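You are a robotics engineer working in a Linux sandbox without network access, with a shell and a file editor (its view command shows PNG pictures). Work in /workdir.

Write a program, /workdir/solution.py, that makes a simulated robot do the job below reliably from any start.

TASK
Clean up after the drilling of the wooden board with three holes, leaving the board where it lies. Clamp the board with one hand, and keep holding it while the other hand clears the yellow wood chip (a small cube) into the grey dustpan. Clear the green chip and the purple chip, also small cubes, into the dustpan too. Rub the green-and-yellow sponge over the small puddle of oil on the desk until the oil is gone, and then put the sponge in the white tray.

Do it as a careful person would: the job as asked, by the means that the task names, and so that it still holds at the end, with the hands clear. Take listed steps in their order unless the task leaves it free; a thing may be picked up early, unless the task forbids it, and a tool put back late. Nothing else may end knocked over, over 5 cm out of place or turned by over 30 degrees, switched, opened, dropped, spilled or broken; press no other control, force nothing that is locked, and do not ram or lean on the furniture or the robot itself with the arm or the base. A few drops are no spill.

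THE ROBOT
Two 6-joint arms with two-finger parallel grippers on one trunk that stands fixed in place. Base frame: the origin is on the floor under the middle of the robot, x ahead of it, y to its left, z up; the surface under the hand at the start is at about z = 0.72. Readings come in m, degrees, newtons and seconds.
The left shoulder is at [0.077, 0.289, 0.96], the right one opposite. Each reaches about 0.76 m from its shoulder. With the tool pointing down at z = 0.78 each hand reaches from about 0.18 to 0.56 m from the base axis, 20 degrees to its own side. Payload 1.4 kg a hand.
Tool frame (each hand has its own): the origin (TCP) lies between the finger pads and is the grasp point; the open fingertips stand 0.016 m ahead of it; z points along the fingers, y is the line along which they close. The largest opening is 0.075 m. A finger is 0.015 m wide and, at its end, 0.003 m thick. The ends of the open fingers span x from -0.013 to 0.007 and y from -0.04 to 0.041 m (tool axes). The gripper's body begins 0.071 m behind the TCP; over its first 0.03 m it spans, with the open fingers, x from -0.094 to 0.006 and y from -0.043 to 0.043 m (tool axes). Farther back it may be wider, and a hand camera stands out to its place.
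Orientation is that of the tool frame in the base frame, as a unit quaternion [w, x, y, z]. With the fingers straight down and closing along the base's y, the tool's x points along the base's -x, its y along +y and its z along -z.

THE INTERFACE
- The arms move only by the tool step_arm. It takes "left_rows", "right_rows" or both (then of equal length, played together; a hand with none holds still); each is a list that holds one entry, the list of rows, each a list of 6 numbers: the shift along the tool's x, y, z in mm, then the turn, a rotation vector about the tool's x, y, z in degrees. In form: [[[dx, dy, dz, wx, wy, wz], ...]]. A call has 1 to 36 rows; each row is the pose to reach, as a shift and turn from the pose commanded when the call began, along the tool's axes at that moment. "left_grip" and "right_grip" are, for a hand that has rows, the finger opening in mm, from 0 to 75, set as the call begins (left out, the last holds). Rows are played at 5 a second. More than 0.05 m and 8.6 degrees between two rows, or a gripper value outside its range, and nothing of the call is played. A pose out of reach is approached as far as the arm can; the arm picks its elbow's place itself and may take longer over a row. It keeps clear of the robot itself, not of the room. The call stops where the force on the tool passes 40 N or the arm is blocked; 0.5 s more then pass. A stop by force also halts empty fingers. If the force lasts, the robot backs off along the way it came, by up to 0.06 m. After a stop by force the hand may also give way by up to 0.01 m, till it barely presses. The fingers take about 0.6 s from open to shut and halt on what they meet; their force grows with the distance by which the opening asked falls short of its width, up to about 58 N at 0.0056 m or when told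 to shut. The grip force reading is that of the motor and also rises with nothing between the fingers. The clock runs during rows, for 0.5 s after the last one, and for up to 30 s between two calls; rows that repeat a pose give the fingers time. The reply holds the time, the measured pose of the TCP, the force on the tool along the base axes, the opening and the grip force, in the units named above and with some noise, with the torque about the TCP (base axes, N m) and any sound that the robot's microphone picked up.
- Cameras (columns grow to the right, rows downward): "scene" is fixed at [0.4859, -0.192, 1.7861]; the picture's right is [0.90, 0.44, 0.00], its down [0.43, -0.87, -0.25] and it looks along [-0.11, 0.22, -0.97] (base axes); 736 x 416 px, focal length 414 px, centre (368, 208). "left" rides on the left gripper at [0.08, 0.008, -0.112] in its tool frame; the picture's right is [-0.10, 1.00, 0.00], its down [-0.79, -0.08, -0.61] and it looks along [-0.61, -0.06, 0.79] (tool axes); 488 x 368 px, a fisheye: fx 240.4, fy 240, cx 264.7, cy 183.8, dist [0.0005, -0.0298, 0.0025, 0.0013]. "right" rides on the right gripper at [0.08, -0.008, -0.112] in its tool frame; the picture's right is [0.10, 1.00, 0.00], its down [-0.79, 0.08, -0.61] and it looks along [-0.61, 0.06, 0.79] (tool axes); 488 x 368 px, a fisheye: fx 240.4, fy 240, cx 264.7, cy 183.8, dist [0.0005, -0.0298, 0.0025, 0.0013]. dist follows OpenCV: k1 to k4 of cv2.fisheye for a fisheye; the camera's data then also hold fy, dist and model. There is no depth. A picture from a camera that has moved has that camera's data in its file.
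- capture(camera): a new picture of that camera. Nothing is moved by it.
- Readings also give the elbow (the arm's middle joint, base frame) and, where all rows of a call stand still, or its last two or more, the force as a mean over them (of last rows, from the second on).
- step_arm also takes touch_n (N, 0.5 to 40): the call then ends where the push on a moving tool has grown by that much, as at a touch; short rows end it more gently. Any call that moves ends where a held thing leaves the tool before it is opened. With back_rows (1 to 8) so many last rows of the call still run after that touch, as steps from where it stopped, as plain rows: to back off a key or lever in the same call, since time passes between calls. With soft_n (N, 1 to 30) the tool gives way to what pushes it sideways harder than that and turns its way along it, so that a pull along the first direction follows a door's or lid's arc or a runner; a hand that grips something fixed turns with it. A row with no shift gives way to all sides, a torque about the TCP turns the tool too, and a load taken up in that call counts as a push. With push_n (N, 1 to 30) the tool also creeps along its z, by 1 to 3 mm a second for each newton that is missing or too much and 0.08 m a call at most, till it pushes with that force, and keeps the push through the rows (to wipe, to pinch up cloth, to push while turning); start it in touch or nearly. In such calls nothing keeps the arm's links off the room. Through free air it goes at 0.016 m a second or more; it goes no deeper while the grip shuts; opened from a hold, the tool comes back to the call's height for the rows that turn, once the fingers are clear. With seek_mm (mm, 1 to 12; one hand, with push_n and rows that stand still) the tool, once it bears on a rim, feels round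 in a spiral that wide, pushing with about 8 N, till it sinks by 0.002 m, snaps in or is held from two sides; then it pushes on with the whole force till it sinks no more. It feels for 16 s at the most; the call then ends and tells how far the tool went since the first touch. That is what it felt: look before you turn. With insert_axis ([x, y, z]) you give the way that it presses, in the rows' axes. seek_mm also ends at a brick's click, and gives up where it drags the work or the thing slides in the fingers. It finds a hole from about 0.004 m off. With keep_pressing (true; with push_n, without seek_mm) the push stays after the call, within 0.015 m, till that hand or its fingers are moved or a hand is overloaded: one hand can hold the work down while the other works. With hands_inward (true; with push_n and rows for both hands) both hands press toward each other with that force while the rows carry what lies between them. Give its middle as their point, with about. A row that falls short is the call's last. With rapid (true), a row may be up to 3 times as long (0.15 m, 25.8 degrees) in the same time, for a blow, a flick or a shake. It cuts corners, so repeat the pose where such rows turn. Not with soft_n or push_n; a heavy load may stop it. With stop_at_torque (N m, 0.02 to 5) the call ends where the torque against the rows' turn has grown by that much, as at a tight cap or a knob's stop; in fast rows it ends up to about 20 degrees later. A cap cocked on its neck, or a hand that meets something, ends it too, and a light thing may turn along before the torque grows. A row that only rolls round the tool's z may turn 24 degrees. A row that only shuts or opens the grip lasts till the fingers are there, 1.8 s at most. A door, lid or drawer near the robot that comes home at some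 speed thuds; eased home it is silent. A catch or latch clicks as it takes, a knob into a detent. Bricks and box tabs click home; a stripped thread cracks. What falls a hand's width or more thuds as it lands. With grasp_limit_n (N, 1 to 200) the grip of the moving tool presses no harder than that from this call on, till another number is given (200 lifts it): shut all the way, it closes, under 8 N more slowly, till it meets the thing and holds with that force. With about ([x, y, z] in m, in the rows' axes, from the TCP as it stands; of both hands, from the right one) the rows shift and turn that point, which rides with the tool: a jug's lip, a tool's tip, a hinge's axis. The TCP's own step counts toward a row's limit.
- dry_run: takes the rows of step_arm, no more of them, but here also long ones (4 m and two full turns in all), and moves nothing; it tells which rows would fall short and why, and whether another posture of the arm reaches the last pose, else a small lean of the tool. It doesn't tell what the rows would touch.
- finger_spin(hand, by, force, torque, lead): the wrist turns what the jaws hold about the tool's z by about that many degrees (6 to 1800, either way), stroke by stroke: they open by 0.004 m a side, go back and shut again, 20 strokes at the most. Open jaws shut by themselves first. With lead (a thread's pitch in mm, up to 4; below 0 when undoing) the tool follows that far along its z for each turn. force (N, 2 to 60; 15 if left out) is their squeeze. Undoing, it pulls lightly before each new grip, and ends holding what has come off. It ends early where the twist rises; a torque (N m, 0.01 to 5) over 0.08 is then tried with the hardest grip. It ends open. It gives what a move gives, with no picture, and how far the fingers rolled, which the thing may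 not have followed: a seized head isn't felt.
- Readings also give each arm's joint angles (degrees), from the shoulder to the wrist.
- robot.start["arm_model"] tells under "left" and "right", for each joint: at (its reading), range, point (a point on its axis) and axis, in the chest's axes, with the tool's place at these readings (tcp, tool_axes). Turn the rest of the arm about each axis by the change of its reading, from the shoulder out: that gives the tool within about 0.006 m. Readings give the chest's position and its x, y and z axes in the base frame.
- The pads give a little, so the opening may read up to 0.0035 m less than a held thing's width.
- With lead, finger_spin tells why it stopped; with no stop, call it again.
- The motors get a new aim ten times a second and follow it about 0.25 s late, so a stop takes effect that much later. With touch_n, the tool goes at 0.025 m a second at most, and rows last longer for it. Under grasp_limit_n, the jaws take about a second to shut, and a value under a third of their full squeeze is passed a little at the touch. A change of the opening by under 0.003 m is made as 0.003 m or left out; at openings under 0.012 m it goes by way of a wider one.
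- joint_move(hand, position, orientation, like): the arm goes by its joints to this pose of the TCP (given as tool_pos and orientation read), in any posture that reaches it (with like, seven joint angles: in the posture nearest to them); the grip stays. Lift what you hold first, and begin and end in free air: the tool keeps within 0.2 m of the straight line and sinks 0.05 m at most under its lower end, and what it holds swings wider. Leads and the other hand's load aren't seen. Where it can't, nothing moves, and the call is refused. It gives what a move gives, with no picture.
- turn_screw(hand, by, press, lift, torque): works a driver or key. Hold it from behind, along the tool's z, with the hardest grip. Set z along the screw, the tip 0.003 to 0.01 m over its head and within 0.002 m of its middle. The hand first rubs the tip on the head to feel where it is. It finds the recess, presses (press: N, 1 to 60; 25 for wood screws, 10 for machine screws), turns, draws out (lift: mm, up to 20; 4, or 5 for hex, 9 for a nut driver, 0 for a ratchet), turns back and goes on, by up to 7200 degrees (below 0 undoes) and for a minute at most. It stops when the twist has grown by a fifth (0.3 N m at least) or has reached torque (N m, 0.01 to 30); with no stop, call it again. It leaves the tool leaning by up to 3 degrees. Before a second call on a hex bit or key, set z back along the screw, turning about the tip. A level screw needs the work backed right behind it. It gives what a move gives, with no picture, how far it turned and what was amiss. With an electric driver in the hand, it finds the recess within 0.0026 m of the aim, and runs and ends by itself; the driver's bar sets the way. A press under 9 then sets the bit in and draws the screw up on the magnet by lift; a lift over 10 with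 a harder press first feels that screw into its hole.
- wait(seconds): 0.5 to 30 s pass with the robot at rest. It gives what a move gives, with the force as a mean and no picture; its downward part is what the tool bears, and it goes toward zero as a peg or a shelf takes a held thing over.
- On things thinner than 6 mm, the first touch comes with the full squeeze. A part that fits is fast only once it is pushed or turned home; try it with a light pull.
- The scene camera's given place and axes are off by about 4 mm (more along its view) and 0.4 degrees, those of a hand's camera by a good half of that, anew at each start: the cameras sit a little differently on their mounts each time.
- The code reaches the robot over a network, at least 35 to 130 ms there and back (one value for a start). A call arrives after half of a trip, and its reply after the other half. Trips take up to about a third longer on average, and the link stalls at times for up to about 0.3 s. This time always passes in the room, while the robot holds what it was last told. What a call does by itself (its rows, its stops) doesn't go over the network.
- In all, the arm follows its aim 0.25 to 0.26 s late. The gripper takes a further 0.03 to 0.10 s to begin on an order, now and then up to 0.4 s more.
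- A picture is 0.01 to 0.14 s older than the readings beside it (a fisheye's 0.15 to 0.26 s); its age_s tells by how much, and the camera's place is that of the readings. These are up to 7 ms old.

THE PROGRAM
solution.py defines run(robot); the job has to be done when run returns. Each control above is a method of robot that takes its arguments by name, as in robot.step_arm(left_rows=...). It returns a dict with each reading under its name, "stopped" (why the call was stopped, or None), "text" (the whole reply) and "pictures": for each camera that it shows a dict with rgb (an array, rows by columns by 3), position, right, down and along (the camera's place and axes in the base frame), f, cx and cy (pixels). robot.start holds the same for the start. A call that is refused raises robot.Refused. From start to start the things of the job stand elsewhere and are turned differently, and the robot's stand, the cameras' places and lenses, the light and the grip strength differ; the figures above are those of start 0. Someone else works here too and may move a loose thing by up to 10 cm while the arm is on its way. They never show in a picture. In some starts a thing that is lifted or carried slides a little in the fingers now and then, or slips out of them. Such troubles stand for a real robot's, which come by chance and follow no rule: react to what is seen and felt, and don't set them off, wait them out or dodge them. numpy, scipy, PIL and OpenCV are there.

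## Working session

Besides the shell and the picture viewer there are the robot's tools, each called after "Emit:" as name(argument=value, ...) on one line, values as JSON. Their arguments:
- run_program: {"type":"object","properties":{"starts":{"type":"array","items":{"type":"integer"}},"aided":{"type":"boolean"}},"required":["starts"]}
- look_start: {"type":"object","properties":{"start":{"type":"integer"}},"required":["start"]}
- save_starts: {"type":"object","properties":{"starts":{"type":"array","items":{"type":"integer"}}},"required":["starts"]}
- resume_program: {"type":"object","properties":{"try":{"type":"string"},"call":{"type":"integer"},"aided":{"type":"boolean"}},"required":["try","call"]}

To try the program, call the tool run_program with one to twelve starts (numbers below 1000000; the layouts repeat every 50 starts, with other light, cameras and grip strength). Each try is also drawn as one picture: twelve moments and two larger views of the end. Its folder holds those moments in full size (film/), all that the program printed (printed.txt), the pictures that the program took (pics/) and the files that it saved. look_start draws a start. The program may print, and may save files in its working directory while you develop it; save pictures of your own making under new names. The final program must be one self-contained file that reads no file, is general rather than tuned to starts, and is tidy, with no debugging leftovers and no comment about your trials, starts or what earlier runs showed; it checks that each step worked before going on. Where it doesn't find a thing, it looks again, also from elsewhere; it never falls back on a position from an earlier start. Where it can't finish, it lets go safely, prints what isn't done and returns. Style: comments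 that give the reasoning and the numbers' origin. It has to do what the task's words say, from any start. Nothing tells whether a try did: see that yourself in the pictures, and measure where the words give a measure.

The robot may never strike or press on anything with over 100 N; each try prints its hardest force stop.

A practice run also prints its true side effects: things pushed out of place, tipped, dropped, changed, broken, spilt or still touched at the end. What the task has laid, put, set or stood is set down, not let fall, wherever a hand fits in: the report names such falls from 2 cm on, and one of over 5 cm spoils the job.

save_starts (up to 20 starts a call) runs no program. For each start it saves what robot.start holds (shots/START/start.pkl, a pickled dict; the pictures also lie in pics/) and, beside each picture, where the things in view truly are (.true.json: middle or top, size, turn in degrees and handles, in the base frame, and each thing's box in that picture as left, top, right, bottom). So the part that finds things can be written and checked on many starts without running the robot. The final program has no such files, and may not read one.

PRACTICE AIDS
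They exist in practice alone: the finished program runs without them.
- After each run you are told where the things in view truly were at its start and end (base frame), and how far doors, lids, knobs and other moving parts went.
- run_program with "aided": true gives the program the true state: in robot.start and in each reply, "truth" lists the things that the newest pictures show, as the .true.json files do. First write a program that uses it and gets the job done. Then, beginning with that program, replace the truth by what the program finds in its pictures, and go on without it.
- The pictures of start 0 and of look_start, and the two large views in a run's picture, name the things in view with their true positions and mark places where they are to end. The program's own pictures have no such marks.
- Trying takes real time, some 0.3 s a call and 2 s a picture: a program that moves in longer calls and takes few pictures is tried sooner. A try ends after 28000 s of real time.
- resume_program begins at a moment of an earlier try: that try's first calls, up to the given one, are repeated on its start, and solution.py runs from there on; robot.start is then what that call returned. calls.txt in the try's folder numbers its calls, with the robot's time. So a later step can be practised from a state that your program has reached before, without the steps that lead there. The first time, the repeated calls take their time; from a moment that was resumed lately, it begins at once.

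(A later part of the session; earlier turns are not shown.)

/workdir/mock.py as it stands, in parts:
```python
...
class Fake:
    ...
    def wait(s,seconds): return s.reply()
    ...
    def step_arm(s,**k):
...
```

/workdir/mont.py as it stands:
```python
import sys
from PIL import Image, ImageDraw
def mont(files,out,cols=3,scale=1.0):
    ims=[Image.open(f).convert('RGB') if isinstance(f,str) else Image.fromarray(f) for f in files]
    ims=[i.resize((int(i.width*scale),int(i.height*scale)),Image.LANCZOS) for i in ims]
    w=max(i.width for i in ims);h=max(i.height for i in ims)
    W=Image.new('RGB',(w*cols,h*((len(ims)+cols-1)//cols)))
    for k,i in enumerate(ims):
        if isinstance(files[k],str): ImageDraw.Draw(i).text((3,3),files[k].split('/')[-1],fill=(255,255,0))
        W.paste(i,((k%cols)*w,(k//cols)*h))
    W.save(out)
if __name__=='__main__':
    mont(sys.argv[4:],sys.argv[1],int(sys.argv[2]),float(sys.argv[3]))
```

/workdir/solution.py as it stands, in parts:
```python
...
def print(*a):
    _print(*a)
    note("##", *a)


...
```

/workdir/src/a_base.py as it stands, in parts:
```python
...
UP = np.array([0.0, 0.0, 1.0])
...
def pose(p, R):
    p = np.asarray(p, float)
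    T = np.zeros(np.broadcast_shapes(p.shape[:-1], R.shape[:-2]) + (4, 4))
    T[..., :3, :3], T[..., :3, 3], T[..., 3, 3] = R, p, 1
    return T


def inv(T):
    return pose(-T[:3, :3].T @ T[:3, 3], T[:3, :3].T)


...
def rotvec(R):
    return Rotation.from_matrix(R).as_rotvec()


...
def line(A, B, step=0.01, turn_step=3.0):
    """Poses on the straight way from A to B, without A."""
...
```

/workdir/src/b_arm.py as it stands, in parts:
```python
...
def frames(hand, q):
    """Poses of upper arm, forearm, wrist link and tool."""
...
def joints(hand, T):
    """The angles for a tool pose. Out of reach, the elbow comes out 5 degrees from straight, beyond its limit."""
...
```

Emit:
run_program(starts=[103,106,125,130,122,113,127,143])

```text
start 103: the program ran to its end; ended at 401 s after 211 calls; force stops 0; side effects: none; picture: runs/023_start103/film.png
truly, at the start (base frame, m): fitting board middle [0.487, -0.059, 0.733], turned 16.0 degrees; yellow block middle [0.506, -0.127, 0.761], turned 61.0 degrees; dustpan top [0.526, 0.278, 0.725], turned 9.0 degrees; green block middle [0.275, 0.072, 0.735], turned 88.0 degrees; purple block middle [0.636, -0.042, 0.735], turned 93.0 degrees; sponge middle [0.5, -0.302, 0.736]; tray top [0.323, -0.269, 0.724], turned -149.0 degrees; sorting tray middle [0.323, -0.269, 0.736], turned -149.0 degrees; dustpan middle [0.489, 0.272, 0.752], turned 9.0 degrees
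truly, at the end (base frame, m): fitting board middle [0.465, -0.087, 0.733], turned 14.0 degrees; yellow block middle [0.537, 0.281, 0.739], turned 74.0 degrees; dustpan top [0.529, 0.278, 0.725], turned 9.0 degrees; green block middle [0.517, 0.236, 0.739], turned 91.0 degrees; purple block middle [0.498, 0.346, 0.739], turned 145.0 degrees; sponge middle [0.323, -0.267, 0.74]; tray top [0.323, -0.269, 0.724], turned -149.0 degrees; USB cable middle [0.311, 0.66, 0.722]; sorting tray middle [0.323, -0.269, 0.736], turned -149.0 degrees; dustpan middle [0.492, 0.272, 0.752], turned 9.0 degrees; ream of paper middle [0.62, 0.57, 0.746], turned 170.0 degrees
truly, parts that move: top black filing cabinet drawer slides from 0 (shut) to 415 (open) mm: 0 at the start, 0 to 0 on the way, 0 at the end
Setback: the right hand has lost the board
Setback: the right hand has missed the board
Setback: the right hand has missed the board
Setback: the right arm was stopped: it fell short
Setback: the right hand has lost the board
Setback: the right arm was stopped: it fell short
The job is done.

start 106: the program ran to its end; ended at 766 s after 326 calls; force stops 0; side effects: none; picture: runs/023_start106/film.png
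truly, at the start (base frame, m): fitting board middle [0.484, -0.173, 0.733], turned -17.0 degrees; yellow block middle [0.463, -0.24, 0.761], turned 28.0 degrees; dustpan top [0.515, 0.22, 0.725], turned -175.0 degrees; green block middle [0.45, 0.034, 0.735], turned 125.0 degrees; purple block middle [0.556, 0.041, 0.735], turned 91.0 degrees; sponge middle [0.487, -0.327, 0.736]; tray top [0.332, -0.264, 0.724], turned 77.0 degrees; sorting tray middle [0.332, -0.264, 0.736], turned 77.0 degrees; dustpan middle [0.553, 0.224, 0.752], turned -175.0 degrees
truly, at the end (base frame, m): fitting board middle [0.473, -0.137, 0.733], turned -6.0 degrees; yellow block middle [0.302, -0.049, 0.735], turned 53.0 degrees; dustpan top [0.515, 0.22, 0.725], turned -175.0 degrees; green block middle [0.524, 0.232, 0.739], turned 105.0 degrees; purple block middle [0.525, 0.188, 0.739], turned 15.0 degrees; sponge middle [0.335, -0.264, 0.74]; tray top [0.332, -0.264, 0.724], turned 77.0 degrees; sorting tray middle [0.332, -0.264, 0.736], turned 77.0 degrees; USB cable middle [0.311, 0.66, 0.722]; USB cable connector middle [0.316, 0.67, 0.723], turned 0.0 degrees; dustpan middle [0.553, 0.224, 0.752], turned -175.0 degrees; ream of paper middle [0.62, 0.57, 0.746], turned 170.0 degrees
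truly, parts that move: top black filing cabinet drawer slides from 0 (shut) to 415 (open) mm: 0 at the start, 0 to 0 on the way, 0 at the end
Setback: the yellow has been moved
Setback: the left hand has missed the board
Setback: the left arm was stopped: it fell short
Setback: the right arm was stopped: it fell short
Setback: the right hand has missed the board
Setback: the left hand has lost the board
Setback: the left arm was stopped: it fell short
Setback: the right hand has missed the board
Setback: the yellow has been moved
Setback: the left arm finds no free way
Setback: the right arm was stopped: it fell short
Setback: the left arm was stopped: it fell short
Setback: the yellow has been moved
Setback: the left hand has lost the board
Setback: the left arm was stopped: it fell short
Setback: the left hand doesn't see the yellow
Not done: the yellow chip isn't in the dustpan.

start 125: the program ran to its end; ended at 323 s after 176 calls; force stops 0; side effects: none; picture: runs/023_start125/film.png
truly, at the start (base frame, m): fitting board middle [0.647, -0.16, 0.733], turned -84.0 degrees; yellow block middle [0.577, -0.168, 0.761], turned -39.0 degrees; dustpan top [0.589, 0.166, 0.725], turned -1.0 degrees; green block middle [0.4, -0.009, 0.735], turned -158.0 degrees; purple block middle [0.664, -0.04, 0.735], turned 88.0 degrees; sponge middle [0.653, -0.314, 0.736]; tray top [0.417, -0.279, 0.724], turned -80.0 degrees; sorting tray middle [0.417, -0.279, 0.736], turned -80.0 degrees; dustpan middle [0.551, 0.167, 0.752], turned -1.0 degrees
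truly, at the end (base frame, m): fitting board middle [0.642, -0.16, 0.733], turned -84.0 degrees; yellow block middle [0.591, 0.164, 0.739], turned -30.0 degrees; dustpan top [0.59, 0.166, 0.725], turned -1.0 degrees; green block middle [0.6, 0.227, 0.739], turned 177.0 degrees; purple block middle [0.581, 0.096, 0.739], turned -179.0 degrees; sponge middle [0.415, -0.276, 0.74]; tray top [0.417, -0.279, 0.724], turned -80.0 degrees; sorting tray middle [0.417, -0.279, 0.736], turned -80.0 degrees
truly, parts that move: top black filing cabinet drawer slides from 0 (shut) to 415 (open) mm: 0 at the start, 0 to 0 on the way, 0 at the end
Setback: the board has been moved
Setback: as the right hand sees the board, it can't get there this way
Setback: the right arm was stopped: it fell short
The job is done.

start 130: the program ran to its end; ended at 316 s after 172 calls; force stops 0; side effects: none; picture: runs/023_start130/film.png
truly, at the start (base frame, m): fitting board middle [0.531, -0.065, 0.733], turned 2.0 degrees; yellow block middle [0.534, -0.135, 0.761], turned 47.0 degrees; dustpan top [0.68, 0.29, 0.725], turned 176.0 degrees; green block middle [0.369, 0.004, 0.735], turned 62.0 degrees; purple block middle [0.687, -0.106, 0.735], turned -129.0 degrees; sponge middle [0.633, -0.295, 0.736]; tray top [0.462, -0.288, 0.724], turned 107.0 degrees; sorting tray middle [0.462, -0.288, 0.736], turned 107.0 degrees
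truly, at the end (base frame, m): fitting board middle [0.531, -0.064, 0.733], turned 2.0 degrees; yellow block middle [0.655, 0.291, 0.739], turned 89.0 degrees; dustpan top [0.681, 0.29, 0.725], turned 176.0 degrees; green block middle [0.662, 0.221, 0.739], turned 90.0 degrees; purple block middle [0.647, 0.356, 0.739], turned -179.0 degrees; sponge middle [0.461, -0.288, 0.74]; tray top [0.462, -0.288, 0.724], turned 107.0 degrees; USB cable middle [0.361, 0.66, 0.722]; USB cable connector middle [0.366, 0.669, 0.723], turned 0.0 degrees; sorting tray middle [0.462, -0.288, 0.736], turned 107.0 degrees
truly, parts that move: top black filing cabinet drawer slides from 0 (shut) to 415 (open) mm: 0 at the start, 0 to 0 on the way, 0 at the end
Setback: the right arm was stopped: it fell short
The job is done.

start 122: the program ran to its end; ended at 433 s after 225 calls; force stops 0; side effects: none; picture: runs/023_start122/film.png
truly, at the start (base frame, m): fitting board middle [0.613, -0.123, 0.733], turned 103.0 degrees; yellow block middle [0.681, -0.108, 0.761], turned 148.0 degrees; dustpan top [0.596, 0.278, 0.725], turned -178.0 degrees; green block middle [0.452, -0.005, 0.735], turned -50.0 degrees; purple block middle [0.681, 0.11, 0.735], turned -56.0 degrees; sponge middle [0.668, -0.294, 0.736]; tray top [0.385, -0.29, 0.724], turned 54.0 degrees; sorting tray middle [0.385, -0.29, 0.736], turned 54.0 degrees; dustpan middle [0.634, 0.279, 0.752], turned -178.0 degrees
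truly, at the end (base frame, m): fitting board middle [0.614, -0.125, 0.733], turned 101.0 degrees; yellow block middle [0.596, 0.297, 0.739], turned -91.0 degrees; dustpan top [0.596, 0.278, 0.725], turned -178.0 degrees; green block middle [0.599, 0.231, 0.739], turned -90.0 degrees; purple block middle [0.554, 0.342, 0.739], turned -89.0 degrees; sponge middle [0.388, -0.288, 0.74]; tray top [0.385, -0.29, 0.724], turned 54.0 degrees; sorting tray middle [0.385, -0.29, 0.736], turned 54.0 degrees
truly, parts that move: top black filing cabinet drawer slides from 0 (shut) to 415 (open) mm: 0 at the start, 0 to 0 on the way, 0 at the end
Setback: as the left hand sees the yellow, it can't get there this way
Setback: as the right hand sees the yellow, it can't get there this way
Setback: the left arm was stopped: it fell short
The job is done.

start 113: the program ran to its end; ended at 242 s after 137 calls; force stops 0; side effects: none; picture: runs/023_start113/film.png
truly, at the start (base frame, m): fitting board middle [0.522, 0.0, 0.733], turned 114.0 degrees; yellow block middle [0.586, 0.029, 0.761], turned 159.0 degrees; dustpan top [0.445, 0.226, 0.725], turned 3.0 degrees; green block middle [0.316, -0.046, 0.735], turned 68.0 degrees; purple block middle [0.718, -0.019, 0.735], turned 40.0 degrees; sponge middle [0.582, -0.203, 0.736]; tray top [0.391, -0.331, 0.724], turned -159.0 degrees; sorting tray middle [0.391, -0.331, 0.736], turned -159.0 degrees; dustpan middle [0.407, 0.224, 0.752], turned 3.0 degrees
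truly, at the end (base frame, m): fitting board middle [0.523, 0.001, 0.733], turned 114.0 degrees; yellow block middle [0.454, 0.227, 0.739], turned 163.0 degrees; dustpan top [0.453, 0.228, 0.725], turned 2.0 degrees; green block middle [0.452, 0.167, 0.739], turned 89.0 degrees; purple block middle [0.448, 0.297, 0.739], turned -61.0 degrees; sponge middle [0.397, -0.325, 0.74]; tray top [0.392, -0.331, 0.724], turned -159.0 degrees; USB cable middle [0.311, 0.61, 0.722]; USB cable connector middle [0.316, 0.62, 0.723], turned 0.0 degrees; sorting tray middle [0.392, -0.331, 0.736], turned -159.0 degrees; dustpan middle [0.415, 0.227, 0.752], turned 2.0 degrees; ream of paper middle [0.62, 0.52, 0.746], turned 170.0 degrees
truly, parts that move: top black filing cabinet drawer slides from 0 (shut) to 415 (open) mm: 0 at the start, 0 to 0 on the way, 0 at the end
The job is done.

start 127: the program ran to its end; ended at 321 s after 219 calls; force stops 0; side effects: fit board was pushed out of place; picture: runs/023_start127/film.png
truly, at the start (base frame, m): fitting board middle [0.613, -0.053, 0.733], turned -91.0 degrees; yellow block middle [0.543, -0.052, 0.761], turned -46.0 degrees; dustpan top [0.518, 0.274, 0.725], turned 7.0 degrees; green block middle [0.43, 0.057, 0.735], turned -43.0 degrees; purple block middle [0.741, 0.079, 0.735], turned -41.0 degrees; sponge middle [0.612, -0.142, 0.736]; tray top [0.45, -0.214, 0.724], turned 70.0 degrees; sorting tray middle [0.45, -0.214, 0.736], turned 70.0 degrees; dustpan middle [0.481, 0.27, 0.752], turned 7.0 degrees
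truly, at the end (base frame, m): fitting board middle [0.528, -0.061, 0.733], turned -109.0 degrees; yellow block middle [0.505, 0.346, 0.739], turned 57.0 degrees; dustpan top [0.518, 0.274, 0.725], turned 7.0 degrees; green block middle [0.521, 0.271, 0.739], turned 46.0 degrees; purple block middle [0.741, 0.079, 0.735], turned -41.0 degrees; sponge middle [0.586, -0.158, 0.736]; tray top [0.45, -0.214, 0.724], turned 70.0 degrees; USB cable middle [0.361, 0.71, 0.722]; USB cable connector middle [0.366, 0.719, 0.723], turned 0.0 degrees; USB cable connector middle [0.307, 0.768, 0.723], turned 180.0 degrees; sorting tray middle [0.45, -0.214, 0.736], turned 70.0 degrees; dustpan middle [0.481, 0.27, 0.752], turned 7.0 degrees

Setback: no hand has a way to take the purple to the pan
Setback: no hand has a way to take the sponge to the tray
Setback: no hand has a way to take the sponge to the tray
Setback: no hand has a way to take the sponge to the tray
Setback: no hand has a way to take the sponge to the tray
Setback: no hand has a way to take the sponge to the tray
Setback: no hand has a way to take the sponge to the tray
Setback: no hand has a way to take the sponge to the tray
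Setback: no hand has a way to take the sponge to the tray
Setback: no hand has a way to take the sponge to the tray
Setback: no hand has a way to take the sponge to the tray
Setback: no hand has a way to take the sponge to the tray
Setback: no hand has a way to take the sponge to the tray
Setback: no hand has a way to take the sponge to the tray
Setback: no hand has a way to take the sponge to the tray
Setback: no hand has a way to take the sponge to the tray
Setback: no hand has a way to take the sponge to the tray
Setback: as the left hand sees the purple, it can't get there this way
Setback: as the left hand sees the purple, it can't get there this way
Setback: no hand has a way to take the purple to the pan
Setback: no hand has a way to take the purple to the pan
Setback: no hand has a way to take the purple to the pan
Setback: no hand has a way to take the purple to the pan
Setback: no hand has a way to take the purple to the pan
Setback: no hand has a way to take the purple to the pan
Setback: no hand has a way to take the sponge to the tray
Setback: no hand has a way to take the sponge to the tray
Setback: no hand has a way to take the sponge to the tray
Setback: no hand has a way to take the sponge to the tray
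Setback: no hand has a way to take the sponge to the tray
Setback: no hand has a way to take the sponge to the tray
Setback: no hand has a way to take the sponge to the tray
Setback: no hand has a way to take the sponge to the tray
Setback: no hand has a way to take the sponge to the tray
Setback: no hand has a way to take the sponge to the tray
Setback: no hand has a way to take the sponge to the tray
Setback: no hand has a way to take the sponge to the tray
Setback: no hand has a way to take the sponge to the tray
Setback: no hand has a way to take the sponge to the tray
Setback: no hand has a way to take the sponge to the tray
Setback: no hand has a way to take the sponge to the tray
Not done: the purple chip isn't in the dustpan; the oil isn't wiped up; the sponge isn't in the tray.

start 143: the program ran to its end; ended at 219 s after 120 calls; force stops 0; side effects: none; picture: runs/023_start143/film.png
truly, at the start (base frame, m): fitting board middle [0.572, -0.134, 0.733], turned 147.0 degrees; yellow block middle [0.61, -0.075, 0.761], turned -168.0 degrees; dustpan top [0.635, 0.248, 0.725], turned -13.0 degrees; green block middle [0.368, 0.096, 0.735], turned 32.0 degrees; purple block middle [0.722, 0.039, 0.735], turned 87.0 degrees; sponge middle [0.603, -0.326, 0.736]; tray top [0.376, -0.296, 0.724], turned -31.0 degrees; sorting tray middle [0.376, -0.296, 0.736], turned -31.0 degrees; dustpan middle [0.598, 0.257, 0.752], turned -13.0 degrees
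truly, at the end (base frame, m): fitting board middle [0.571, -0.134, 0.733], turned 147.0 degrees; yellow block middle [0.624, 0.252, 0.739], turned -78.0 degrees; dustpan top [0.635, 0.248, 0.725], turned -13.0 degrees; green block middle [0.617, 0.182, 0.739], turned 75.0 degrees; purple block middle [0.651, 0.312, 0.739], turned 76.0 degrees; sponge middle [0.377, -0.296, 0.74]; tray top [0.376, -0.296, 0.724], turned -31.0 degrees; sorting tray middle [0.376, -0.296, 0.736], turned -31.0 degrees; USB cable middle [0.361, 0.66, 0.722]; USB cable connector middle [0.366, 0.669, 0.723], turned 0.0 degrees; USB cable connector middle [0.307, 0.718, 0.723], turned 180.0 degrees
truly, parts that move: top black filing cabinet drawer slides from 0 (shut) to 415 (open) mm: 0 at the start, 0 to 0 on the way, 0 at the end
Setback: as the left hand sees the purple, it can't get there this way
The job is done.
```

```bash
cd /workdir; head -75 runs/023_start103/log.txt | cut -c1-230; echo ......; head -40 runs/023_start130/log.txt | cut -c1-230
```

```text
  [1] 4.4 l n18 at [0.271 0.47  0.981] e [ 1.1 -0.1  0.6] 0.2 F [2. 1. 0.] o 75.0 g 0.0  
  [2] 7.4 r n11 at [ 0.27  -0.472  0.979] e [-0.4 -1.7 -0.7] 0.3 F [1. 1. 1.] o 75.0 g 0.1  
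  [3] capture scene
survey boa(0.495 -0.062 0.720 15) pan(0.536 0.274 0.720 9) tra(0.329 -0.270 0.720 30) spo(0.507 -0.304 0.720 12) yel(0.512 -0.127 0.746 63) gre(0.282 0.071 0.720 -2) pur(0.644 -0.044 0.720 5) unseen set() oil [ 0.3602203  -0.08200
plan left yellow inf 1.8s None None
plan left yellow 4.1 3.4s pick 0.9 [ 0.502 -0.122  0.766] h-27 l50 c0 partner 1.1 [ 0.546 -0.155  0.764] h-10 l0 c50 gap 36
  [4] 18.3 r n20 at [ 0.545 -0.154  0.816] e [-0.4  1.3  2.3] 0.3 F [-8.  0.  2.] o 0.0 g 35.2  
  [5] capture right
sight board [-7.1  2.8  0. ] -0.5 dz -3.7 tilt [-1.9 -0.5] share 0.68
  [6] 19.5 r n1 at [ 0.536 -0.152  0.811] e [-1.3  0.1 -6.1] 0.6 F [ 7. -1. -2.] o 0.0 g 36.1  
  [7] 20.5 r n1 at [ 0.538 -0.153  0.819] e [-0.1  0.   1.6] 0.2 F [ 0.  1. -2.] o 0.0 g 35.7  
  [8] 21.9 r n3 at [ 0.54  -0.152  0.794] e [1.7 0.4 1.7] 0.3 F [-2.  0.  1.] o 0.0 g 35.6  
  [9] capture right
sight board [1.2 0.6 0. ] -0.0 dz 2.4 tilt [-0.6  0.8] share 0.70
  [10] 23.0 r n1 at [ 0.541 -0.152  0.79 ] e [ 2.  -0.4 -0. ] 0.4 F [ 4.  0. -2.] o 0.0 g 35.9  
  [11] 24.4 r n3 at [ 0.539 -0.152  0.766] e [ 0.1 -0.4  1.1] 0.5 F [-7.  2.  2.] o 0.0 g 36.3  
arrived board
  [12] 27.4 r n12 at [ 0.547 -0.146  0.756]  F [-5.  1.  6.] o 0.0 g 35.8 ['push_n', 'keep_pressing'] 
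plan left yellow 3.2 0.1s pick 0.9 [ 0.498 -0.12   0.766] h-27 l50 c0 partner 0.0 [ 0.547 -0.146  0.756] h-8 l5 c57 gap 40
  [14] 36.4 l n37 at [ 0.494 -0.12   0.813] e [-4.  -0.  -3.6] 0.5 F [ 1. -1.  2.] o 60.0 g 0.2  
  [15] capture left
sight yellow [2.7 1.9 0. ] -8.2 dz 8.0 tilt [-1.7  0.8] share 1.00
  [16] 38.0 l n3 at [ 0.502 -0.116  0.808] e [ 1.   0.2 -0.4] 0.2 F [ 3. -3. -0.] o 60.0 g 0.1  
  [17] 39.4 l n3 at [ 0.5   -0.116  0.783] e [-1.   0.8 -0.2] 0.5 F [ 0. -1.  2.] o 60.0 g 0.0  
  [18] capture left
sight yellow [-1.9 -0.8  0. ] -0.3 dz -1.2 tilt [-0.6  0.7] share 1.00
  [19] 40.8 l n2 at [ 0.5   -0.116  0.759] e [ 0.8  1.1 -0.7] 0.1 F [-2.  0.  2.] o 60.0 g 0.1  
arrived yellow
## Setback: the right hand has lost the board
  [22] 43.8 l n1 at [ 0.5   -0.116  0.759]  F [-0.  2.  2.] o 60.0 g 0.0 ['grasp_limit_n'] 
  [23] 45.6 l n5 at [ 0.5   -0.118  0.809] e [ 0.5 -0.8 -1. ] 0.1 F [ 1.  1. -2.] o 60.0 g 0.1  
  [24] 46.4 r n1 at [ 0.547 -0.148  0.736]  F [-4. -1.  6.] o 0.0 g 35.9 ['grasp_limit_n'] 
  [25] 48.6 r n7 at [ 0.533 -0.15   0.792] e [ -6.2   2.  -22.4] 3.3 F [ 1. -1. -1.] o 0.0 g 36.0  
  [26] 49.8 r n2 at [ 0.54  -0.152  0.814] e [ 1.1 -0.3 -0.4] 0.6 F [ 2.  0. -1.] o 0.0 g 35.9  
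  [28] 58.7 l n37 at [0.27  0.469 0.98 ] e [ 0.  -0.6  0.1] 0.4 F [4. 0. 1.] o 60.0 g 0.1  
  [29] 63.5 r n20 at [ 0.271 -0.469  0.979] e [ 1.1  0.7 -0.9] 0.6 F [ 4. -2.  2.] o 0.0 g 36.0  
  [30] capture scene
survey boa(0.482 -0.058 0.720 12) pan(0.532 0.277 0.720 9) tra(0.325 -0.267 0.720 30) spo(0.502 -0.301 0.720 7) yel(0.497 -0.125 0.746 57) gre(0.278 0.074 0.720 -2) pur(0.640 -0.041 0.720 4) unseen set() oil [ 0.35614408 -0.078432
plan left yellow inf 1.3s None None
plan left yellow 5.3 3.2s pick 2.9 [ 0.498 -0.114  0.766] h-93 l50 c0 partner 1.7 [0.429 0.029 0.764] h-43 l63 c40 gap 51
  [32] 75.5 r n29 at [0.426 0.029 0.811] e [-3.3 -0.5 -2.1] 0.7 F [-0.  0.  2.] o 0.0 g 35.7  
  [33] capture right
sight board [-4.6 -1.   0. ] -0.4 dz 0.9 tilt [-2.8 -1. ] share 0.90
  [34] 76.7 r n1 at [0.425 0.027 0.811] e [-0.1 -1.8 -1.3] 0.7 F [ 1.  2. -4.] o 0.0 g 35.5  
  [35] 77.9 r n2 at [0.426 0.031 0.79 ] e [0.5 1.8 2.7] 0.9 F [0. 0. 2.] o 0.0 g 35.6  
  [36] capture right
sight board [-2.8  3.1  0. ] 1.0 dz -1.8 tilt [-0.3 -0.4] share 0.97
  [37] 79.0 r n1 at [0.42  0.028 0.787] e [-0.4 -2.6 -2.2] 0.8 F [ 2.  3. -3.] o 0.0 g 35.4  
  [38] 80.2 r n2 at [0.42  0.033 0.766] e [-0.6  1.8  2. ] 0.3 F [-2. -4.  1.] o 0.0 g 35.9  
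arrived board
  [39] 83.3 r n12 at [0.427 0.049 0.742]  F [-2. -2.  6.] o 0.0 g 35.2 ['push_n', 'keep_pressing'] 
## Setback: the right hand has missed the board
  [41] 85.2 r n1 at [0.428 0.051 0.739]  F [-4. -7. 10.] o 0.0 g 35.3 ['grasp_limit_n'] 
  [42] 87.4 r n7 at [0.417 0.021 0.791] e [ -3.8 -10.1 -23.1] 5.5 F [ 1.  2. -2.] o 0.0 g 35.4  
  [43] 88.8 r n3 at [0.421 0.032 0.815] e [0.5 1.3 0.9] 0.5 F [ 1.  3. -2.] o 0.0 g 35.9  
  [45] 96.0 r n29 at [ 0.27  -0.472  0.981] e [-0.1 -1.8  1.1] 0.3 F [ 1. -0.  1.] o 0.0 g 36.0  
  [46] capture scene
survey boa(0.478 -0.067 0.720 14) pan(0.526 0.279 0.720 9) tra(0.319 -0.265 0.720 30) spo(0.496 -0.299 0.720 12) yel(0.495 -0.133 0.746 61) gre(0.273 0.076 0.720 -2) pur(0.634 -0.039 0.720 4) unseen set() oil [ 0.35024598 -0.07672
plan left yellow 10.6 2.1s pick 5.1 [ 0.479 -0.133  0.767] h+1 l60 c0 partner 0.0 [ 0.49  -0.017  0.752] h+104 l25 c0 gap 18
plan left yellow 5.1 2.9s pick 3.0 [ 0.495 -0.123  0.767] h-89 l45 c0 partner 1.5 [0.422 0.01  0.764] h+63 l63 c-40 gap 48
  [48] 108.4 r n28 at [0.422 0.011 0.814] e [-0.5  1.8  0.3] 0.4 F [ 0. -1.  3.] o 0.0 g 36.3  
  [49] capture right
sight board [-2.4 -0.   0. ] -0.8 dz -2.2 tilt [-1.3 -0.9] share 0.86
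  [50] 109.8 r n2 at [0.42  0.008 0.79 ] e [-0.8 -1.8 -1.1] 0.2 F [-2. -2.  4.] o 0.0 g 35.9  
  [51] capture right
sight board [ 3.3 -1.2  0. ] 1.5 dz 0.3 tilt [-1.2  0. ] share 0.89
  [52] 110.9 r n1 at [0.422 0.01  0.792] e [0.4 2.1 1.4] 0.2 F [-1.  2.  2.] o 0.0 g 36.0  
  [53] 112.3 r n3 at [0.422 0.007 0.764] e [-0.2 -1.  -1.5] 0.2 F [-2. -1.  2.] o 0.0 g 35.4  
arrived board
  [54] 115.3 r n12 at [0.438 0.021 0.759]  F [-3.  0. 10.] o 0.0 g 35.6 ['push_n', 'keep_pressing'] 
## Setback: the right hand has missed the board
  [56] 117.2 r n1 at [0.44  0.024 0.758]  F [-3. -0. 11.] o 0.0 g 36.0 ['grasp_limit_n'] 
  [57] 119.2 r n6 at [ 0.414 -0.002  0.779] e [ -7.6  -9.5 -36.6] 8.1 F [ 2.  2. -3.] o 0.0 g 35.2  it fell short
TEXT right_joint angles: [44.2, 37.9, 0.0, 133.8, -49.5, 91.9, -40.0]
## Setback: the right arm was stopped: it fell short
......
  [1] 5.0 l n21 at [0.27  0.471 0.979] e [-0.4  0.9 -1.1] 0.3 F [2. 1. 1.] o 74.9 g 0.0  
  [2] 8.6 r n14 at [ 0.269 -0.468  0.979] e [-1.2  2.1 -0.8] 0.3 F [-3.  2. -3.] o 74.9 g 0.0  
  [3] capture scene
survey boa(0.533 -0.067 0.720 2) pan(0.681 0.286 0.720 176) tra(0.463 -0.287 0.720 107) spo(0.634 -0.295 0.720 95) yel(0.535 -0.135 0.746 45) gre(0.372 0.003 0.720 62) pur(0.688 -0.107 0.720 52) unseen set() oil [ 0.3987409  -0.07
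plan left yellow inf 1.2s None None
plan left yellow 3.7 3.8s pick 0.8 [ 0.527 -0.128  0.767] h-45 l45 c0 partner 1.2 [ 0.563 -0.169  0.764] h-10 l0 c50 gap 38
  [4] 19.1 r n20 at [ 0.564 -0.17   0.815] e [ 0.2 -1.   1.7] 0.2 F [-8.  2.  2.] o 0.0 g 44.4  
  [5] capture right
sight board [ 5.2 15.1  0. ] -0.9 dz 10.2 tilt [ 1.5 -2.8] share 0.71
  [6] 20.5 r n2 at [ 0.568 -0.154  0.804] e [0.5 0.6 0.9] 0.4 F [-0. -0.  1.] o 0.0 g 44.5  
  [7] 21.9 r n3 at [ 0.567 -0.154  0.778] e [-0.3  0.3 -0.4] 0.6 F [-3. -1.  1.] o 0.0 g 44.1  
  [8] capture right
sight board [5.2 0.2 0. ] 0.0 dz 0.9 tilt [ 0.1 -2.5] share 0.66
  [9] 23.0 r n1 at [ 0.574 -0.154  0.778] e [ 1.5 -0.4  1. ] 0.5 F [4. 0. 1.] o 0.0 g 44.1  
  [10] 24.4 r n3 at [ 0.575 -0.155  0.755] e [ 2.4 -0.6  2.4] 0.9 F [-1.  0.  1.] o 0.0 g 44.3  
  [11] 25.4 r n1 at [ 0.572 -0.154  0.752] e [-0.8  0.4 -0.1] 0.2 F [-1. -1.  3.] o 0.0 g 43.8  
arrived board
  [12] 28.4 r n12 at [ 0.577 -0.146  0.749]  F [-4. -1.  8.] o 0.0 g 44.4 ['push_n', 'keep_pressing'] 
plan left yellow 3.1 0.1s pick 0.8 [ 0.536 -0.116  0.767] h-45 l45 c0 partner 0.0 [ 0.577 -0.146  0.749] h-14 l-9 c53 gap 33
  [14] 37.3 l n37 at [ 0.535 -0.115  0.818] e [-1.   0.1  1.1] 0.3 F [-3.  3.  2.] o 60.1 g 0.1  
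  [15] capture left
sight yellow [ -5.  -31.2   0. ] 5.4 dz -6.2 tilt [ 0.9 -0.5] share 1.00
  [16] 38.8 l n3 at [ 0.532 -0.148  0.824] e [ 1.9 -1.1 -0. ] 0.5 F [-7.  6.  0.] o 60.1 g 0.1  
  [17] 40.2 l n3 at [ 0.53  -0.148  0.799] e [-0.5 -0.3  0.3] 0.3 F [ 1. -1.  1.] o 60.1 g 0.1  
  [18] capture left
sight yellow [-1.1  5.1  0. ] 3.4 dz -1.0 tilt [ 0.4 -0.4] share 0.96
  [19] 41.5 l n2 at [ 0.528 -0.14   0.793] e [-1.1  2.6 -6.6] 1.0 F [ 4. -3. -2.] o 60.1 g 0.0  
  [20] 42.5 l n1 at [ 0.53  -0.144  0.804] e [ 1.6 -0.6  4.9] 0.4 F [ 6. -7. -2.] o 60.1 g 0.0  
  [21] 43.5 l n1 at [ 0.527 -0.144  0.796] e [-2.1 -0.8 -3.4] 0.4 F [-6.  8.  2.] o 60.1 g 0.1  
  [22] 44.7 l n2 at [ 0.528 -0.141  0.778] e [-0.4  1.6  3.1] 0.7 F [-4.  3.  1.] o 60.1 g 0.1  
  [23] 45.7 l n1 at [ 0.53  -0.144  0.775] e [ 1.7 -1.5  0.8] 0.5 F [-8.  7.  2.] o 60.1 g 0.1  
arrived yellow
  [25] 49.2 l n1 at [ 0.531 -0.147  0.776]  F [-10.  10.   2.] o 29.4 g 28.4 ['grasp_limit_n'] 
  [26] 51.0 l n5 at [ 0.529 -0.141  0.823] e [ 0.2  1.8 -1.7] 0.5 F [-1.  1. -3.] o 29.4 g 29.2  
put left yellow
  [27] 56.2 l n22 at [0.663 0.3   0.821] e [-0.   0.5  0.8] 0.2 F [-2. -0.  2.] o 29.4 g 29.0  
  [28] capture left
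sight pan [-8.  -5.7  0. ] 1.7 dz 1.8 tilt [2.4 3.2] share 0.83
  [29] 57.6 l n2 at [0.653 0.292 0.816] e [-2.1 -0.5 -2.9] 1.0 F [ 8.  0. -2.] o 29.4 g 29.0  
  [30] 59.4 l n5 at [0.654 0.292 0.758] e [-0.4 -0.5  0.8] 0.1 F [-4. -0.  3.] o 29.4 g 29.2  
```

```bash
cd /workdir; cat > exp7.py <<'EOF'

def jac(hand, q):
    T = frames(hand, np.vstack([q, q + 1e-5 * np.eye(6)]))[3]
    return np.c_[T[1:, :3, 3] - T[0, :3, 3], rotvec(T[1:, :3, :3] @ T[0, :3, :3].T)].T / 1e-5

def run(robot):
    np.set_printoptions(precision=2, suppress=True, linewidth=170)
    h = "right"
    def rd(r):
        w, x, y, z = r[h + "_orientation"]
        return pose(r[h + "_tool_pos"], Rotation.from_quat([x, y, z, w]).as_matrix()), np.r_[r[h + "_wrist_force"], r[h + "_torque"]]
    T0, W0 = rd(robot.wait(seconds=1))
    q0 = joints(h, T0); J0 = jac(h, q0); K = np.array([80, 80, 80, 10, 10, 10.])
    aim = T0
    for F in (2, 4, 6, 8, 10, 10):
        dq = J0[:3].T @ (-F * UP) / K
        new = frames(h, q0 + dq)[3]
        st = inv(aim) @ np.array(line(aim, new, 0.003) + [new]); aim = new
        robot.step_arm(right_rows=[np.c_[st[:, :3, 3] * 1000, np.degrees(rotvec(st[:, :3, :3]))].round(3).tolist()])
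        T, W = rd(robot.wait(seconds=1.5)); q = joints(h, T)
        tau = -(jac(h, q).T @ W - J0.T @ W0); e = q0 + dq - q
        print(F, "moved", (T - T0)[:3, 3] * 1000, "dq", np.degrees(q - q0), "W", W, "\n    e", np.degrees(e), "tau", tau, "K", (tau / e).round(0))
EOF
cat src/a_base.py src/b_arm.py exp7.py > solution.py
```

```text
(no output)
```

Emit:
resume_program(try="023_start103", call=11)

```text
start 103: the program ran to its end; ended at 48 s after 13 calls; force stops 0; side effects: fit board is still touched; picture: runs/024_start103/film.png
truly, at the start (base frame, m): fitting board middle [0.487, -0.059, 0.733], turned 16.0 degrees; yellow block middle [0.506, -0.127, 0.761], turned 61.0 degrees; dustpan top [0.526, 0.278, 0.725], turned 9.0 degrees; green block middle [0.275, 0.072, 0.735], turned 88.0 degrees; purple block middle [0.636, -0.042, 0.735], turned 93.0 degrees; sponge middle [0.5, -0.302, 0.736]; tray top [0.323, -0.269, 0.724], turned -149.0 degrees; sorting tray middle [0.323, -0.269, 0.736], turned -149.0 degrees; dustpan middle [0.489, 0.272, 0.752], turned 9.0 degrees
truly, at the end (base frame, m): fitting board middle [0.487, -0.059, 0.733], turned 16.0 degrees; yellow block middle [0.506, -0.127, 0.761], turned 61.0 degrees; dustpan top [0.526, 0.278, 0.725], turned 9.0 degrees; green block middle [0.275, 0.072, 0.735], turned 88.0 degrees; purple block middle [0.636, -0.042, 0.735], turned 93.0 degrees; sponge middle [0.5, -0.302, 0.736]; tray top [0.323, -0.269, 0.724], turned -149.0 degrees; eraser middle [0.75, -0.05, 0.726], turned 180.0 degrees; sorting tray middle [0.323, -0.269, 0.736], turned -149.0 degrees; USB cable middle [0.311, 0.66, 0.722]; USB cable connector middle [0.316, 0.67, 0.723], turned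 0.0 degrees; dustpan middle [0.489, 0.272, 0.752], turned 9.0 degrees; ream of paper middle [0.62, 0.57, 0.746], turned 170.0 degrees
2 moved [-1.  -0.9 -3.2] dq [-0.04  0.16  0.29 -0.25 -0.35  0.05] W [-3.8   0.5   3.1  -0.07 -0.02 -0.01] 
    e [ 0.04  0.5   0.02  0.28 -1.18 -0.45] tau [ 0.44  0.91  0.96  0.46  0.02 -0.02] K [ 656.  104. 2512.   94.   -1.    3.]
4 moved [-0.6 -1.2 -4.1] dq [-0.05  0.59 -0.44  0.43 -0.4  -0.15] W [-0.5  -0.1   4.5  -0.07  0.06 -0.04] 
    e [ 0.05  0.73  1.08 -0.37 -2.66 -0.65] tau [ 1.24  2.13  2.18  0.95  0.02 -0.15] K [1310.  166.  116. -145.   -0.   13.]
6 moved [-0.8 -1.1 -5. ] dq [-0.1   0.56  0.04 -0.31 -0.19  0.11] W [-1.1   0.    6.3   0.   -0.01 -0.02] 
    e [ 0.1   1.43  0.91  0.39 -4.41 -1.32] tau [ 1.09  2.91  2.46  0.92 -0.33 -0.16] K [633. 117. 155. 136.   4.   7.]
8 moved [-1.  -0.9 -5.9] dq [-0.04  0.65 -0.02 -0.26 -0.33 -0.02] W [-3.8   0.1   8.7  -0.04 -0.05 -0.01] 
    e [ 0.04  2.    1.28  0.37 -5.8  -1.58] tau [ 0.63  3.51  2.21  0.49 -0.72 -0.19] K [925. 101.  98.  76.   7.   7.]
10 moved [-1.  -1.  -6.5] dq [-0.04  0.77 -0.18 -0.11 -0.43  0.04] W [ 0.6   0.6   9.7   0.03  0.   -0.03] 
    e [ 0.04  2.54  1.76  0.25 -7.23 -2.04] tau [ 1.06  4.81  3.71  1.21 -0.8  -0.32] K [1728.  109.  121.  276.    6.    9.]
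10 moved [-1.  -1.  -6.5] dq [-0.04  0.77 -0.18 -0.11 -0.43  0.04] W [ 0.    0.6   8.8   0.03  0.08 -0.06] 
    e [ 0.04  2.54  1.76  0.25 -7.23 -2.04] tau [ 1.    4.19  3.25  1.02 -0.7  -0.37] K [1634.   95.  106.  234.    6.   10.]
```

```bash
cd /workdir; grep -v "^  \[.* n[0-9]* at" runs/023_start127/log.txt | cut -c1-250 | head -70; echo; grep -v "^  \[.* n[0-9]* at" runs/023_start106/log.txt | cut -c1-250 | head -24
```

```text
  [3] capture scene
survey boa(0.607 -0.056 0.720 269) pan(0.513 0.270 0.720 7) tra(0.445 -0.217 0.720 70) spo(0.607 -0.145 0.720 -0) yel(0.537 -0.054 0.746 43) gre(0.424 0.054 0.720 49) pur(0.736 0.076 0.720 49) unseen set() oil [ 0.39549387 -0.03352669] clutter 3
plan left yellow 9.9 0.4s pick 0.8 [ 0.532 -0.049  0.764] h-47 l45 c0 partner 8.5 [ 0.683 -0.086  0.751] h+34 l45 c0 gap 51
plan left yellow 2.3 1.7s pick 0.8 [ 0.53  -0.047  0.767] h-47 l45 c0 partner 0.7 [ 0.614 -0.083  0.766] h+27 l45 c33 gap 46
  [6] capture right
sight board [9.1 1.9 0. ] 0.8 dz 6.8 tilt [ 0.9 -2.1] share 1.00
  [9] capture right
sight board [-0.1 -0.3  0. ] 0.1 dz -0.9 tilt [ 0.2 -0. ] share 1.00
arrived board
## Setback: the right hand has missed the board
TEXT right_joint angles: [11.9, 71.6, 0.0, 47.2, 30.1, 57.3, 7.9]
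## Setback: the right arm was stopped: it fell short
  [18] capture scene
survey boa(0.597 -0.064 0.720 266) pan(0.520 0.271 0.720 7) tra(0.452 -0.216 0.720 70) spo(0.614 -0.144 0.720 -1) yel(0.527 -0.059 0.746 41) gre(0.431 0.055 0.720 49) pur(0.743 0.077 0.720 50) unseen set() oil [ 0.40274357 -0.03225194] clutter 3
plan left yellow 8.0 0.3s pick 0.9 [ 0.52  -0.051  0.767] h-49 l45 c0 partner 6.8 [ 0.671 -0.099  0.751] h+31 l45 c0 gap 56
plan left yellow 1.7 2.0s pick 0.9 [ 0.52  -0.051  0.767] h-49 l45 c0 partner 0.6 [ 0.678 -0.098  0.766] h+40 l50 c0 gap 60
  [21] capture right
sight board [ 3.  -0.6  0. ] 0.8 dz 5.7 tilt [ 1.4 -2.2] share 1.00
  [24] capture right
sight board [ 0.5 -2.9  0. ] -0.2 dz 0.5 tilt [-0.1 -0. ] share 1.00
arrived board
## Setback: the right hand has missed the board
TEXT right_joint angles: [14.1, 73.3, 0.0, 42.6, 24.4, 70.5, -18.2]
## Setback: the right arm was stopped: it fell short
  [34] capture scene
survey boa(0.572 -0.068 0.720 262) pan(0.523 0.268 0.720 7) tra(0.455 -0.219 0.720 70) spo(0.617 -0.148 0.720 -0) yel(0.504 -0.058 0.746 36) gre(0.434 0.052 0.720 49) pur(0.746 0.075 0.720 50) unseen set() oil [ 0.40552829 -0.03503255] clutter 3
plan left yellow 8.1 0.5s pick 3.1 [ 0.493 -0.053  0.765] h-24 l55 c0 partner 2.8 [ 0.581 -0.079  0.751] h+82 l45 c0 gap 37
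plan left yellow 1.5 2.1s pick 0.7 [ 0.498 -0.05   0.768] h-54 l40 c0 partner 0.7 [ 0.652 -0.11   0.766] h+60 l50 c0 gap 60
  [37] capture right
sight board [0.5 3.3 0. ] 0.6 dz 4.4 tilt [ 1.1 -1.9] share 1.00
  [41] capture right
sight board [ 1.4 -2.9  0. ] 0.0 dz -0.6 tilt [ 0.2 -0.1] share 1.00
arrived board
## Setback: the right hand has missed the board
TEXT right_joint angles: [11.0, 73.3, 0.0, 40.4, 35.2, 55.4, -37.5]
## Setback: the right arm was stopped: it fell short
  [51] capture scene
survey boa(0.553 -0.067 0.720 256) pan(0.524 0.269 0.720 7) tra(0.456 -0.219 0.720 70) spo(0.599 -0.156 0.720 3) yel(0.486 -0.051 0.746 30) gre(0.435 0.053 0.720 49) pur(0.747 0.075 0.720 49) unseen set() oil [ 0.4070654  -0.03469965] clutter 3
plan left yellow 7.7 0.5s pick 3.1 [ 0.475 -0.048  0.765] h-15 l55 c0 partner 1.6 [ 0.56  -0.078  0.751] h+76 l40 c0 gap 31
plan left yellow 1.2 2.8s pick 0.7 [ 0.481 -0.042  0.768] h-60 l40 c0 partner 0.3 [ 0.631 -0.111  0.768] h+40 l35 c0 gap 58
  [54] capture right
sight board [-2.6  1.1  0. ] 0.7 dz 3.7 tilt [ 1.2 -2.3] share 1.00
  [56] capture right
sight board [-0.2 -0.   0. ] 0.3 dz 0.4 tilt [ 0.3 -0.3] share 1.00
arrived board
## Setback: the right hand has missed the board
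TEXT right_joint angles: [16.3, 70.2, 0.0, 40.4, 43.7, 76.7, -20.5]
## Setback: the right arm was stopped: it fell short
plan left green 0.5 0.1s pick 0.5 [0.43  0.057 0.745] h-41 l20 c0 partner 0.0 [ 0.271 -0.469  0.982] h-21 l-0 c0 gap 410
  [66] capture left
sight green [-1.2  4.9  0. ] -2.6 dz 10.5 tilt [ 0.2 -0.2] share 1.00
  [69] capture left
sight green [ 2.5 -0.3  0. ] 0.5 dz -1.1 tilt [-0.1 -0.5] share 1.00
arrived green
put left green
  [75] capture left
sight pan [ 0.4 10.9  0. ] -0.5 dz 8.2 tilt [-0.5 -3.9] share 0.60
  [82] capture left
sight green [-1.6  8.   0. ] -1.3 dz 10.1 tilt [-1.1 -0.9] share 0.99
  [84] capture scene
survey boa(0.532 -0.057 0.720 252) pan(0.525 0.277 0.720 7) tra(0.457 -0.210 0.720 70) spo(0.593 -0.153 0.720 2) yel(0.467 -0.035 0.746 27) pur(0.748 0.083 0.720 49) gre(0.527 0.275 0.725 46) unseen set() oil [ 0.40740604 -0.02599501] clutter 3
plan left purple 13.1 0.1s pick 12.2 [0.731 0.095 0.745] h-41 l55 c10 partner 0.0 [ 0.27  -0.469  0.982] h-21 l-0 c0 gap 498
plan right purple inf 0.0s None None
  [87] capture left
sight purple [  6.4 -12.6   0. ] -1.1 dz 10.1 tilt [-0.7 -1.5] share 1.00
## Setback: as the left hand sees the purple, it can't get there this way
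  [91] capture scene
survey boa(0.537 -0.067 0.720 252) pan(0.530 0.267 0.720 7) tra(0.462 -0.220 0.720 70) spo(0.598 -0.164 0.720 3) yel(0.472 -0.045 0.746 27) pur(0.753 0.073 0.720 50) gre(0.532 0.265 0.725 46) unseen set() oil [ 0.4125376  -0.03611178] clutter 3
plan left purple inf 0.0s None None
plan right purple inf 0.0s None None

  [3] capture scene
survey boa(0.489 -0.179 0.720 343) pan(0.519 0.214 0.720 185) tra(0.339 -0.268 0.720 77) spo(0.493 -0.331 0.720 -0) yel(0.469 -0.245 0.746 29) gre(0.456 0.028 0.720 36) pur(0.561 0.036 0.720 1) unseen set() oil [ 0.35487217 -0.08152194] clutter 3
plan left yellow 12.1 4.1s pick 6.8 [ 0.455 -0.236  0.767] h-31 l60 c0 partner 0.0 [ 0.529 -0.132  0.752] h+73 l20 c0 gap 19
plan left yellow 4.0 2.1s pick 1.0 [ 0.463 -0.235  0.765] h-61 l55 c0 partner 0.7 [ 0.487 -0.282  0.766] h-30 l0 c35 gap 36
  [5] capture right
sight board [-0.5  3.7  0. ] -0.5 dz 5.1 tilt [1.4 0.9] share 0.70
  [8] capture right
sight board [-0.5  4.3  0. ] 0.1 dz 2.7 tilt [0.  2.1] share 0.73
arrived board
plan left yellow 4.3 0.1s pick 1.0 [ 0.463 -0.229  0.766] h-61 l50 c0 partner 0.0 [ 0.488 -0.27   0.757] h-28 l5 c39 gap 33
  [15] capture left
sight yellow [  20.3 -139.3  -26. ] -17.9 dz 0.6 tilt [-0.2  0.1] share 0.94
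## Setback: the yellow has been moved
  [19] capture scene
survey boa(0.490 -0.182 0.720 343) pan(0.520 0.210 0.720 185) tra(0.339 -0.272 0.720 77) spo(0.494 -0.334 0.720 -0) yel(0.490 -0.388 0.720 12) gre(0.456 0.025 0.720 37) pur(0.562 0.033 0.720 0) unseen {'sponge', 'board', 'yellow'} oil [ 0.35552473 -0
plan left yellow inf 0.0s None None
plan left yellow inf 0.0s None None
plan right yellow inf 3.7s None None
plan right yellow 25.9 4.8s pick 0.9 [ 0.49  -0.387  0.747] h-78 l-10 c0 partner 0.3 [ 0.494 -0.083  0.768] h-21 l28 c-24 gap 214
  [22] capture left
sight board [-5.5 -7.5  0. ] -0.3 dz -9.8 tilt [1.6 3.9] share 0.88
  [26] capture left
sight board [0.1 0.4 0. ] 0.4 dz -1.4 tilt [0.3 0.6] share 0.93
arrived board
```

View /workdir/runs/023_start127/film.png

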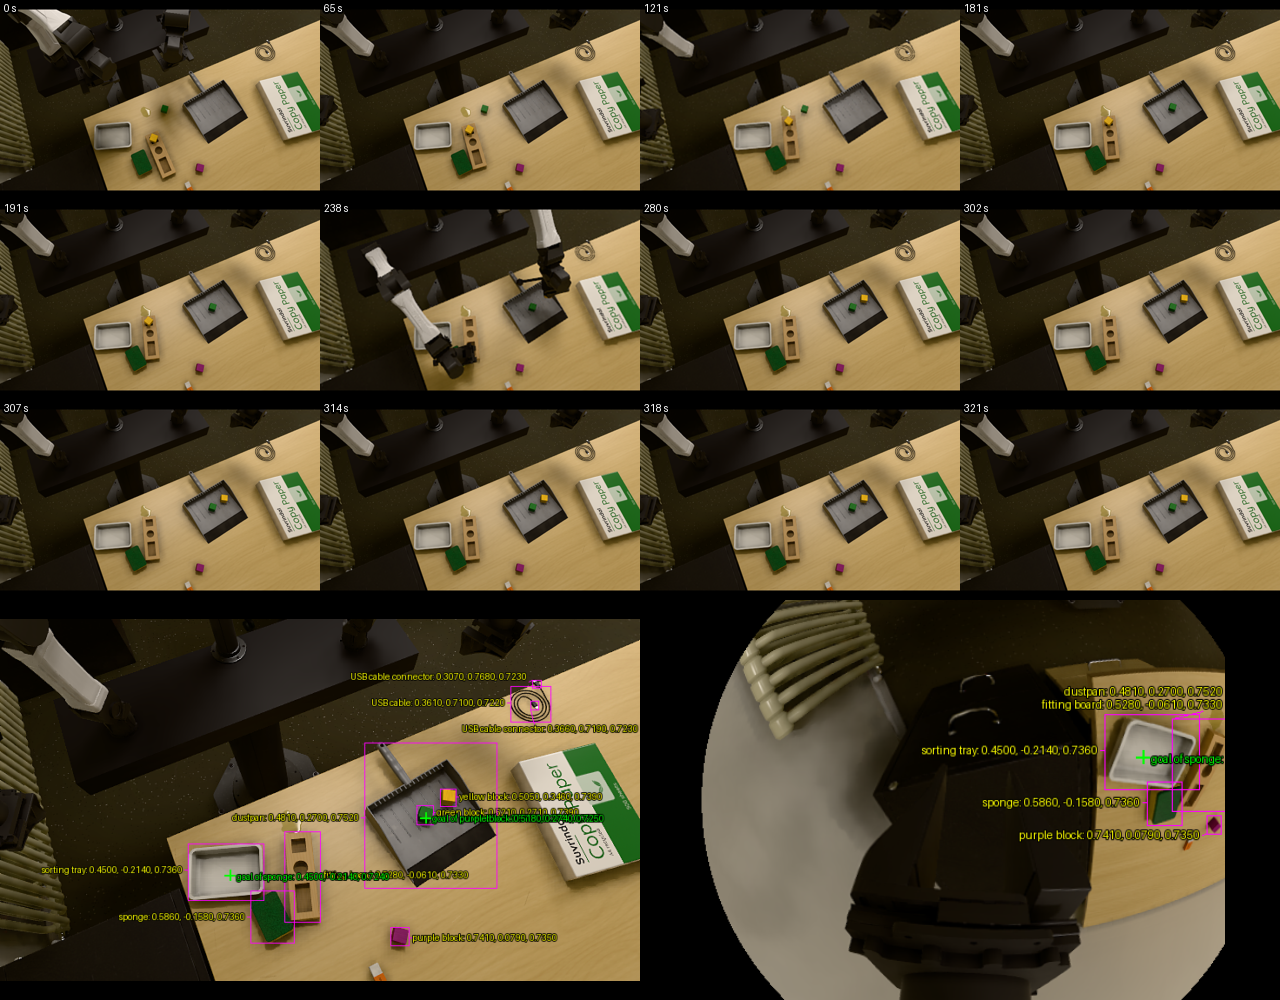

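```bash
cd /workdir; ls runs/023_start106/pics/*.png | head -14; sed -n 14,24p runs/023_start106/log.txt | cut -c1-200; python3 mont.py v/a.png 3 0.8 $(ls runs/023_start106/pics/*.png | sed -n '4,9p')
```

```text
runs/023_start106/pics/000_left.png
runs/023_start106/pics/000_right.png
runs/023_start106/pics/000_scene.png
runs/023_start106/pics/004_scene.png
runs/023_start106/pics/007_right.png
runs/023_start106/pics/010_right.png
runs/023_start106/pics/019_left.png
runs/023_start106/pics/025_scene.png
runs/023_start106/pics/029_left.png
runs/023_start106/pics/034_left.png
runs/023_start106/pics/051_scene.png
runs/023_start106/pics/054_right.png
runs/023_start106/pics/057_right.png
runs/023_start106/pics/068_scene.png
  [9] 22.1 r n1 at [ 0.484 -0.274  0.782] e [-0.9 -0.7 -0.8] 0.5 F [ 3. -1. -1.] o 0.0 g 43.2  
  [10] 23.4 r n3 at [ 0.487 -0.273  0.76 ] e [1.8 0.5 2.5] 0.4 F [-1. -1.  3.] o 0.0 g 44.0  
  [11] 24.4 r n1 at [ 0.487 -0.273  0.76 ] e [1.8 0.3 2.3] 0.6 F [ 1. -1.  3.] o 0.0 g 43.7  
arrived board
  [12] 27.3 r n12 at [ 0.488 -0.27   0.757]  F [-4. -1. 10.] o 0.0 g 43.6 ['push_n', 'keep_pressing'] 
plan left yellow 4.3 0.1s pick 1.0 [ 0.463 -0.229  0.766] h-61 l50 c0 partner 0.0 [ 0.488 -0.27   0.757] h-28 l5 c39 gap 33
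  [14] 37.7 l n44 at [ 0.465 -0.229  0.819] e [ 2.6 -0.1  2.2] 0.5 F [-0. -1.  3.] o 60.0 g 0.1  
  [15] capture left
sight yellow [  20.3 -139.3  -26. ] -17.9 dz 0.6 tilt [-0.2  0.1] share 0.94
## Setback: the yellow has been moved
  [18] 48.8 l n43 at [0.27  0.47  0.983] e [-0.5 -0.   2.7] 0.5 F [3. 1. 2.] o 60.0 g 0.0  
```

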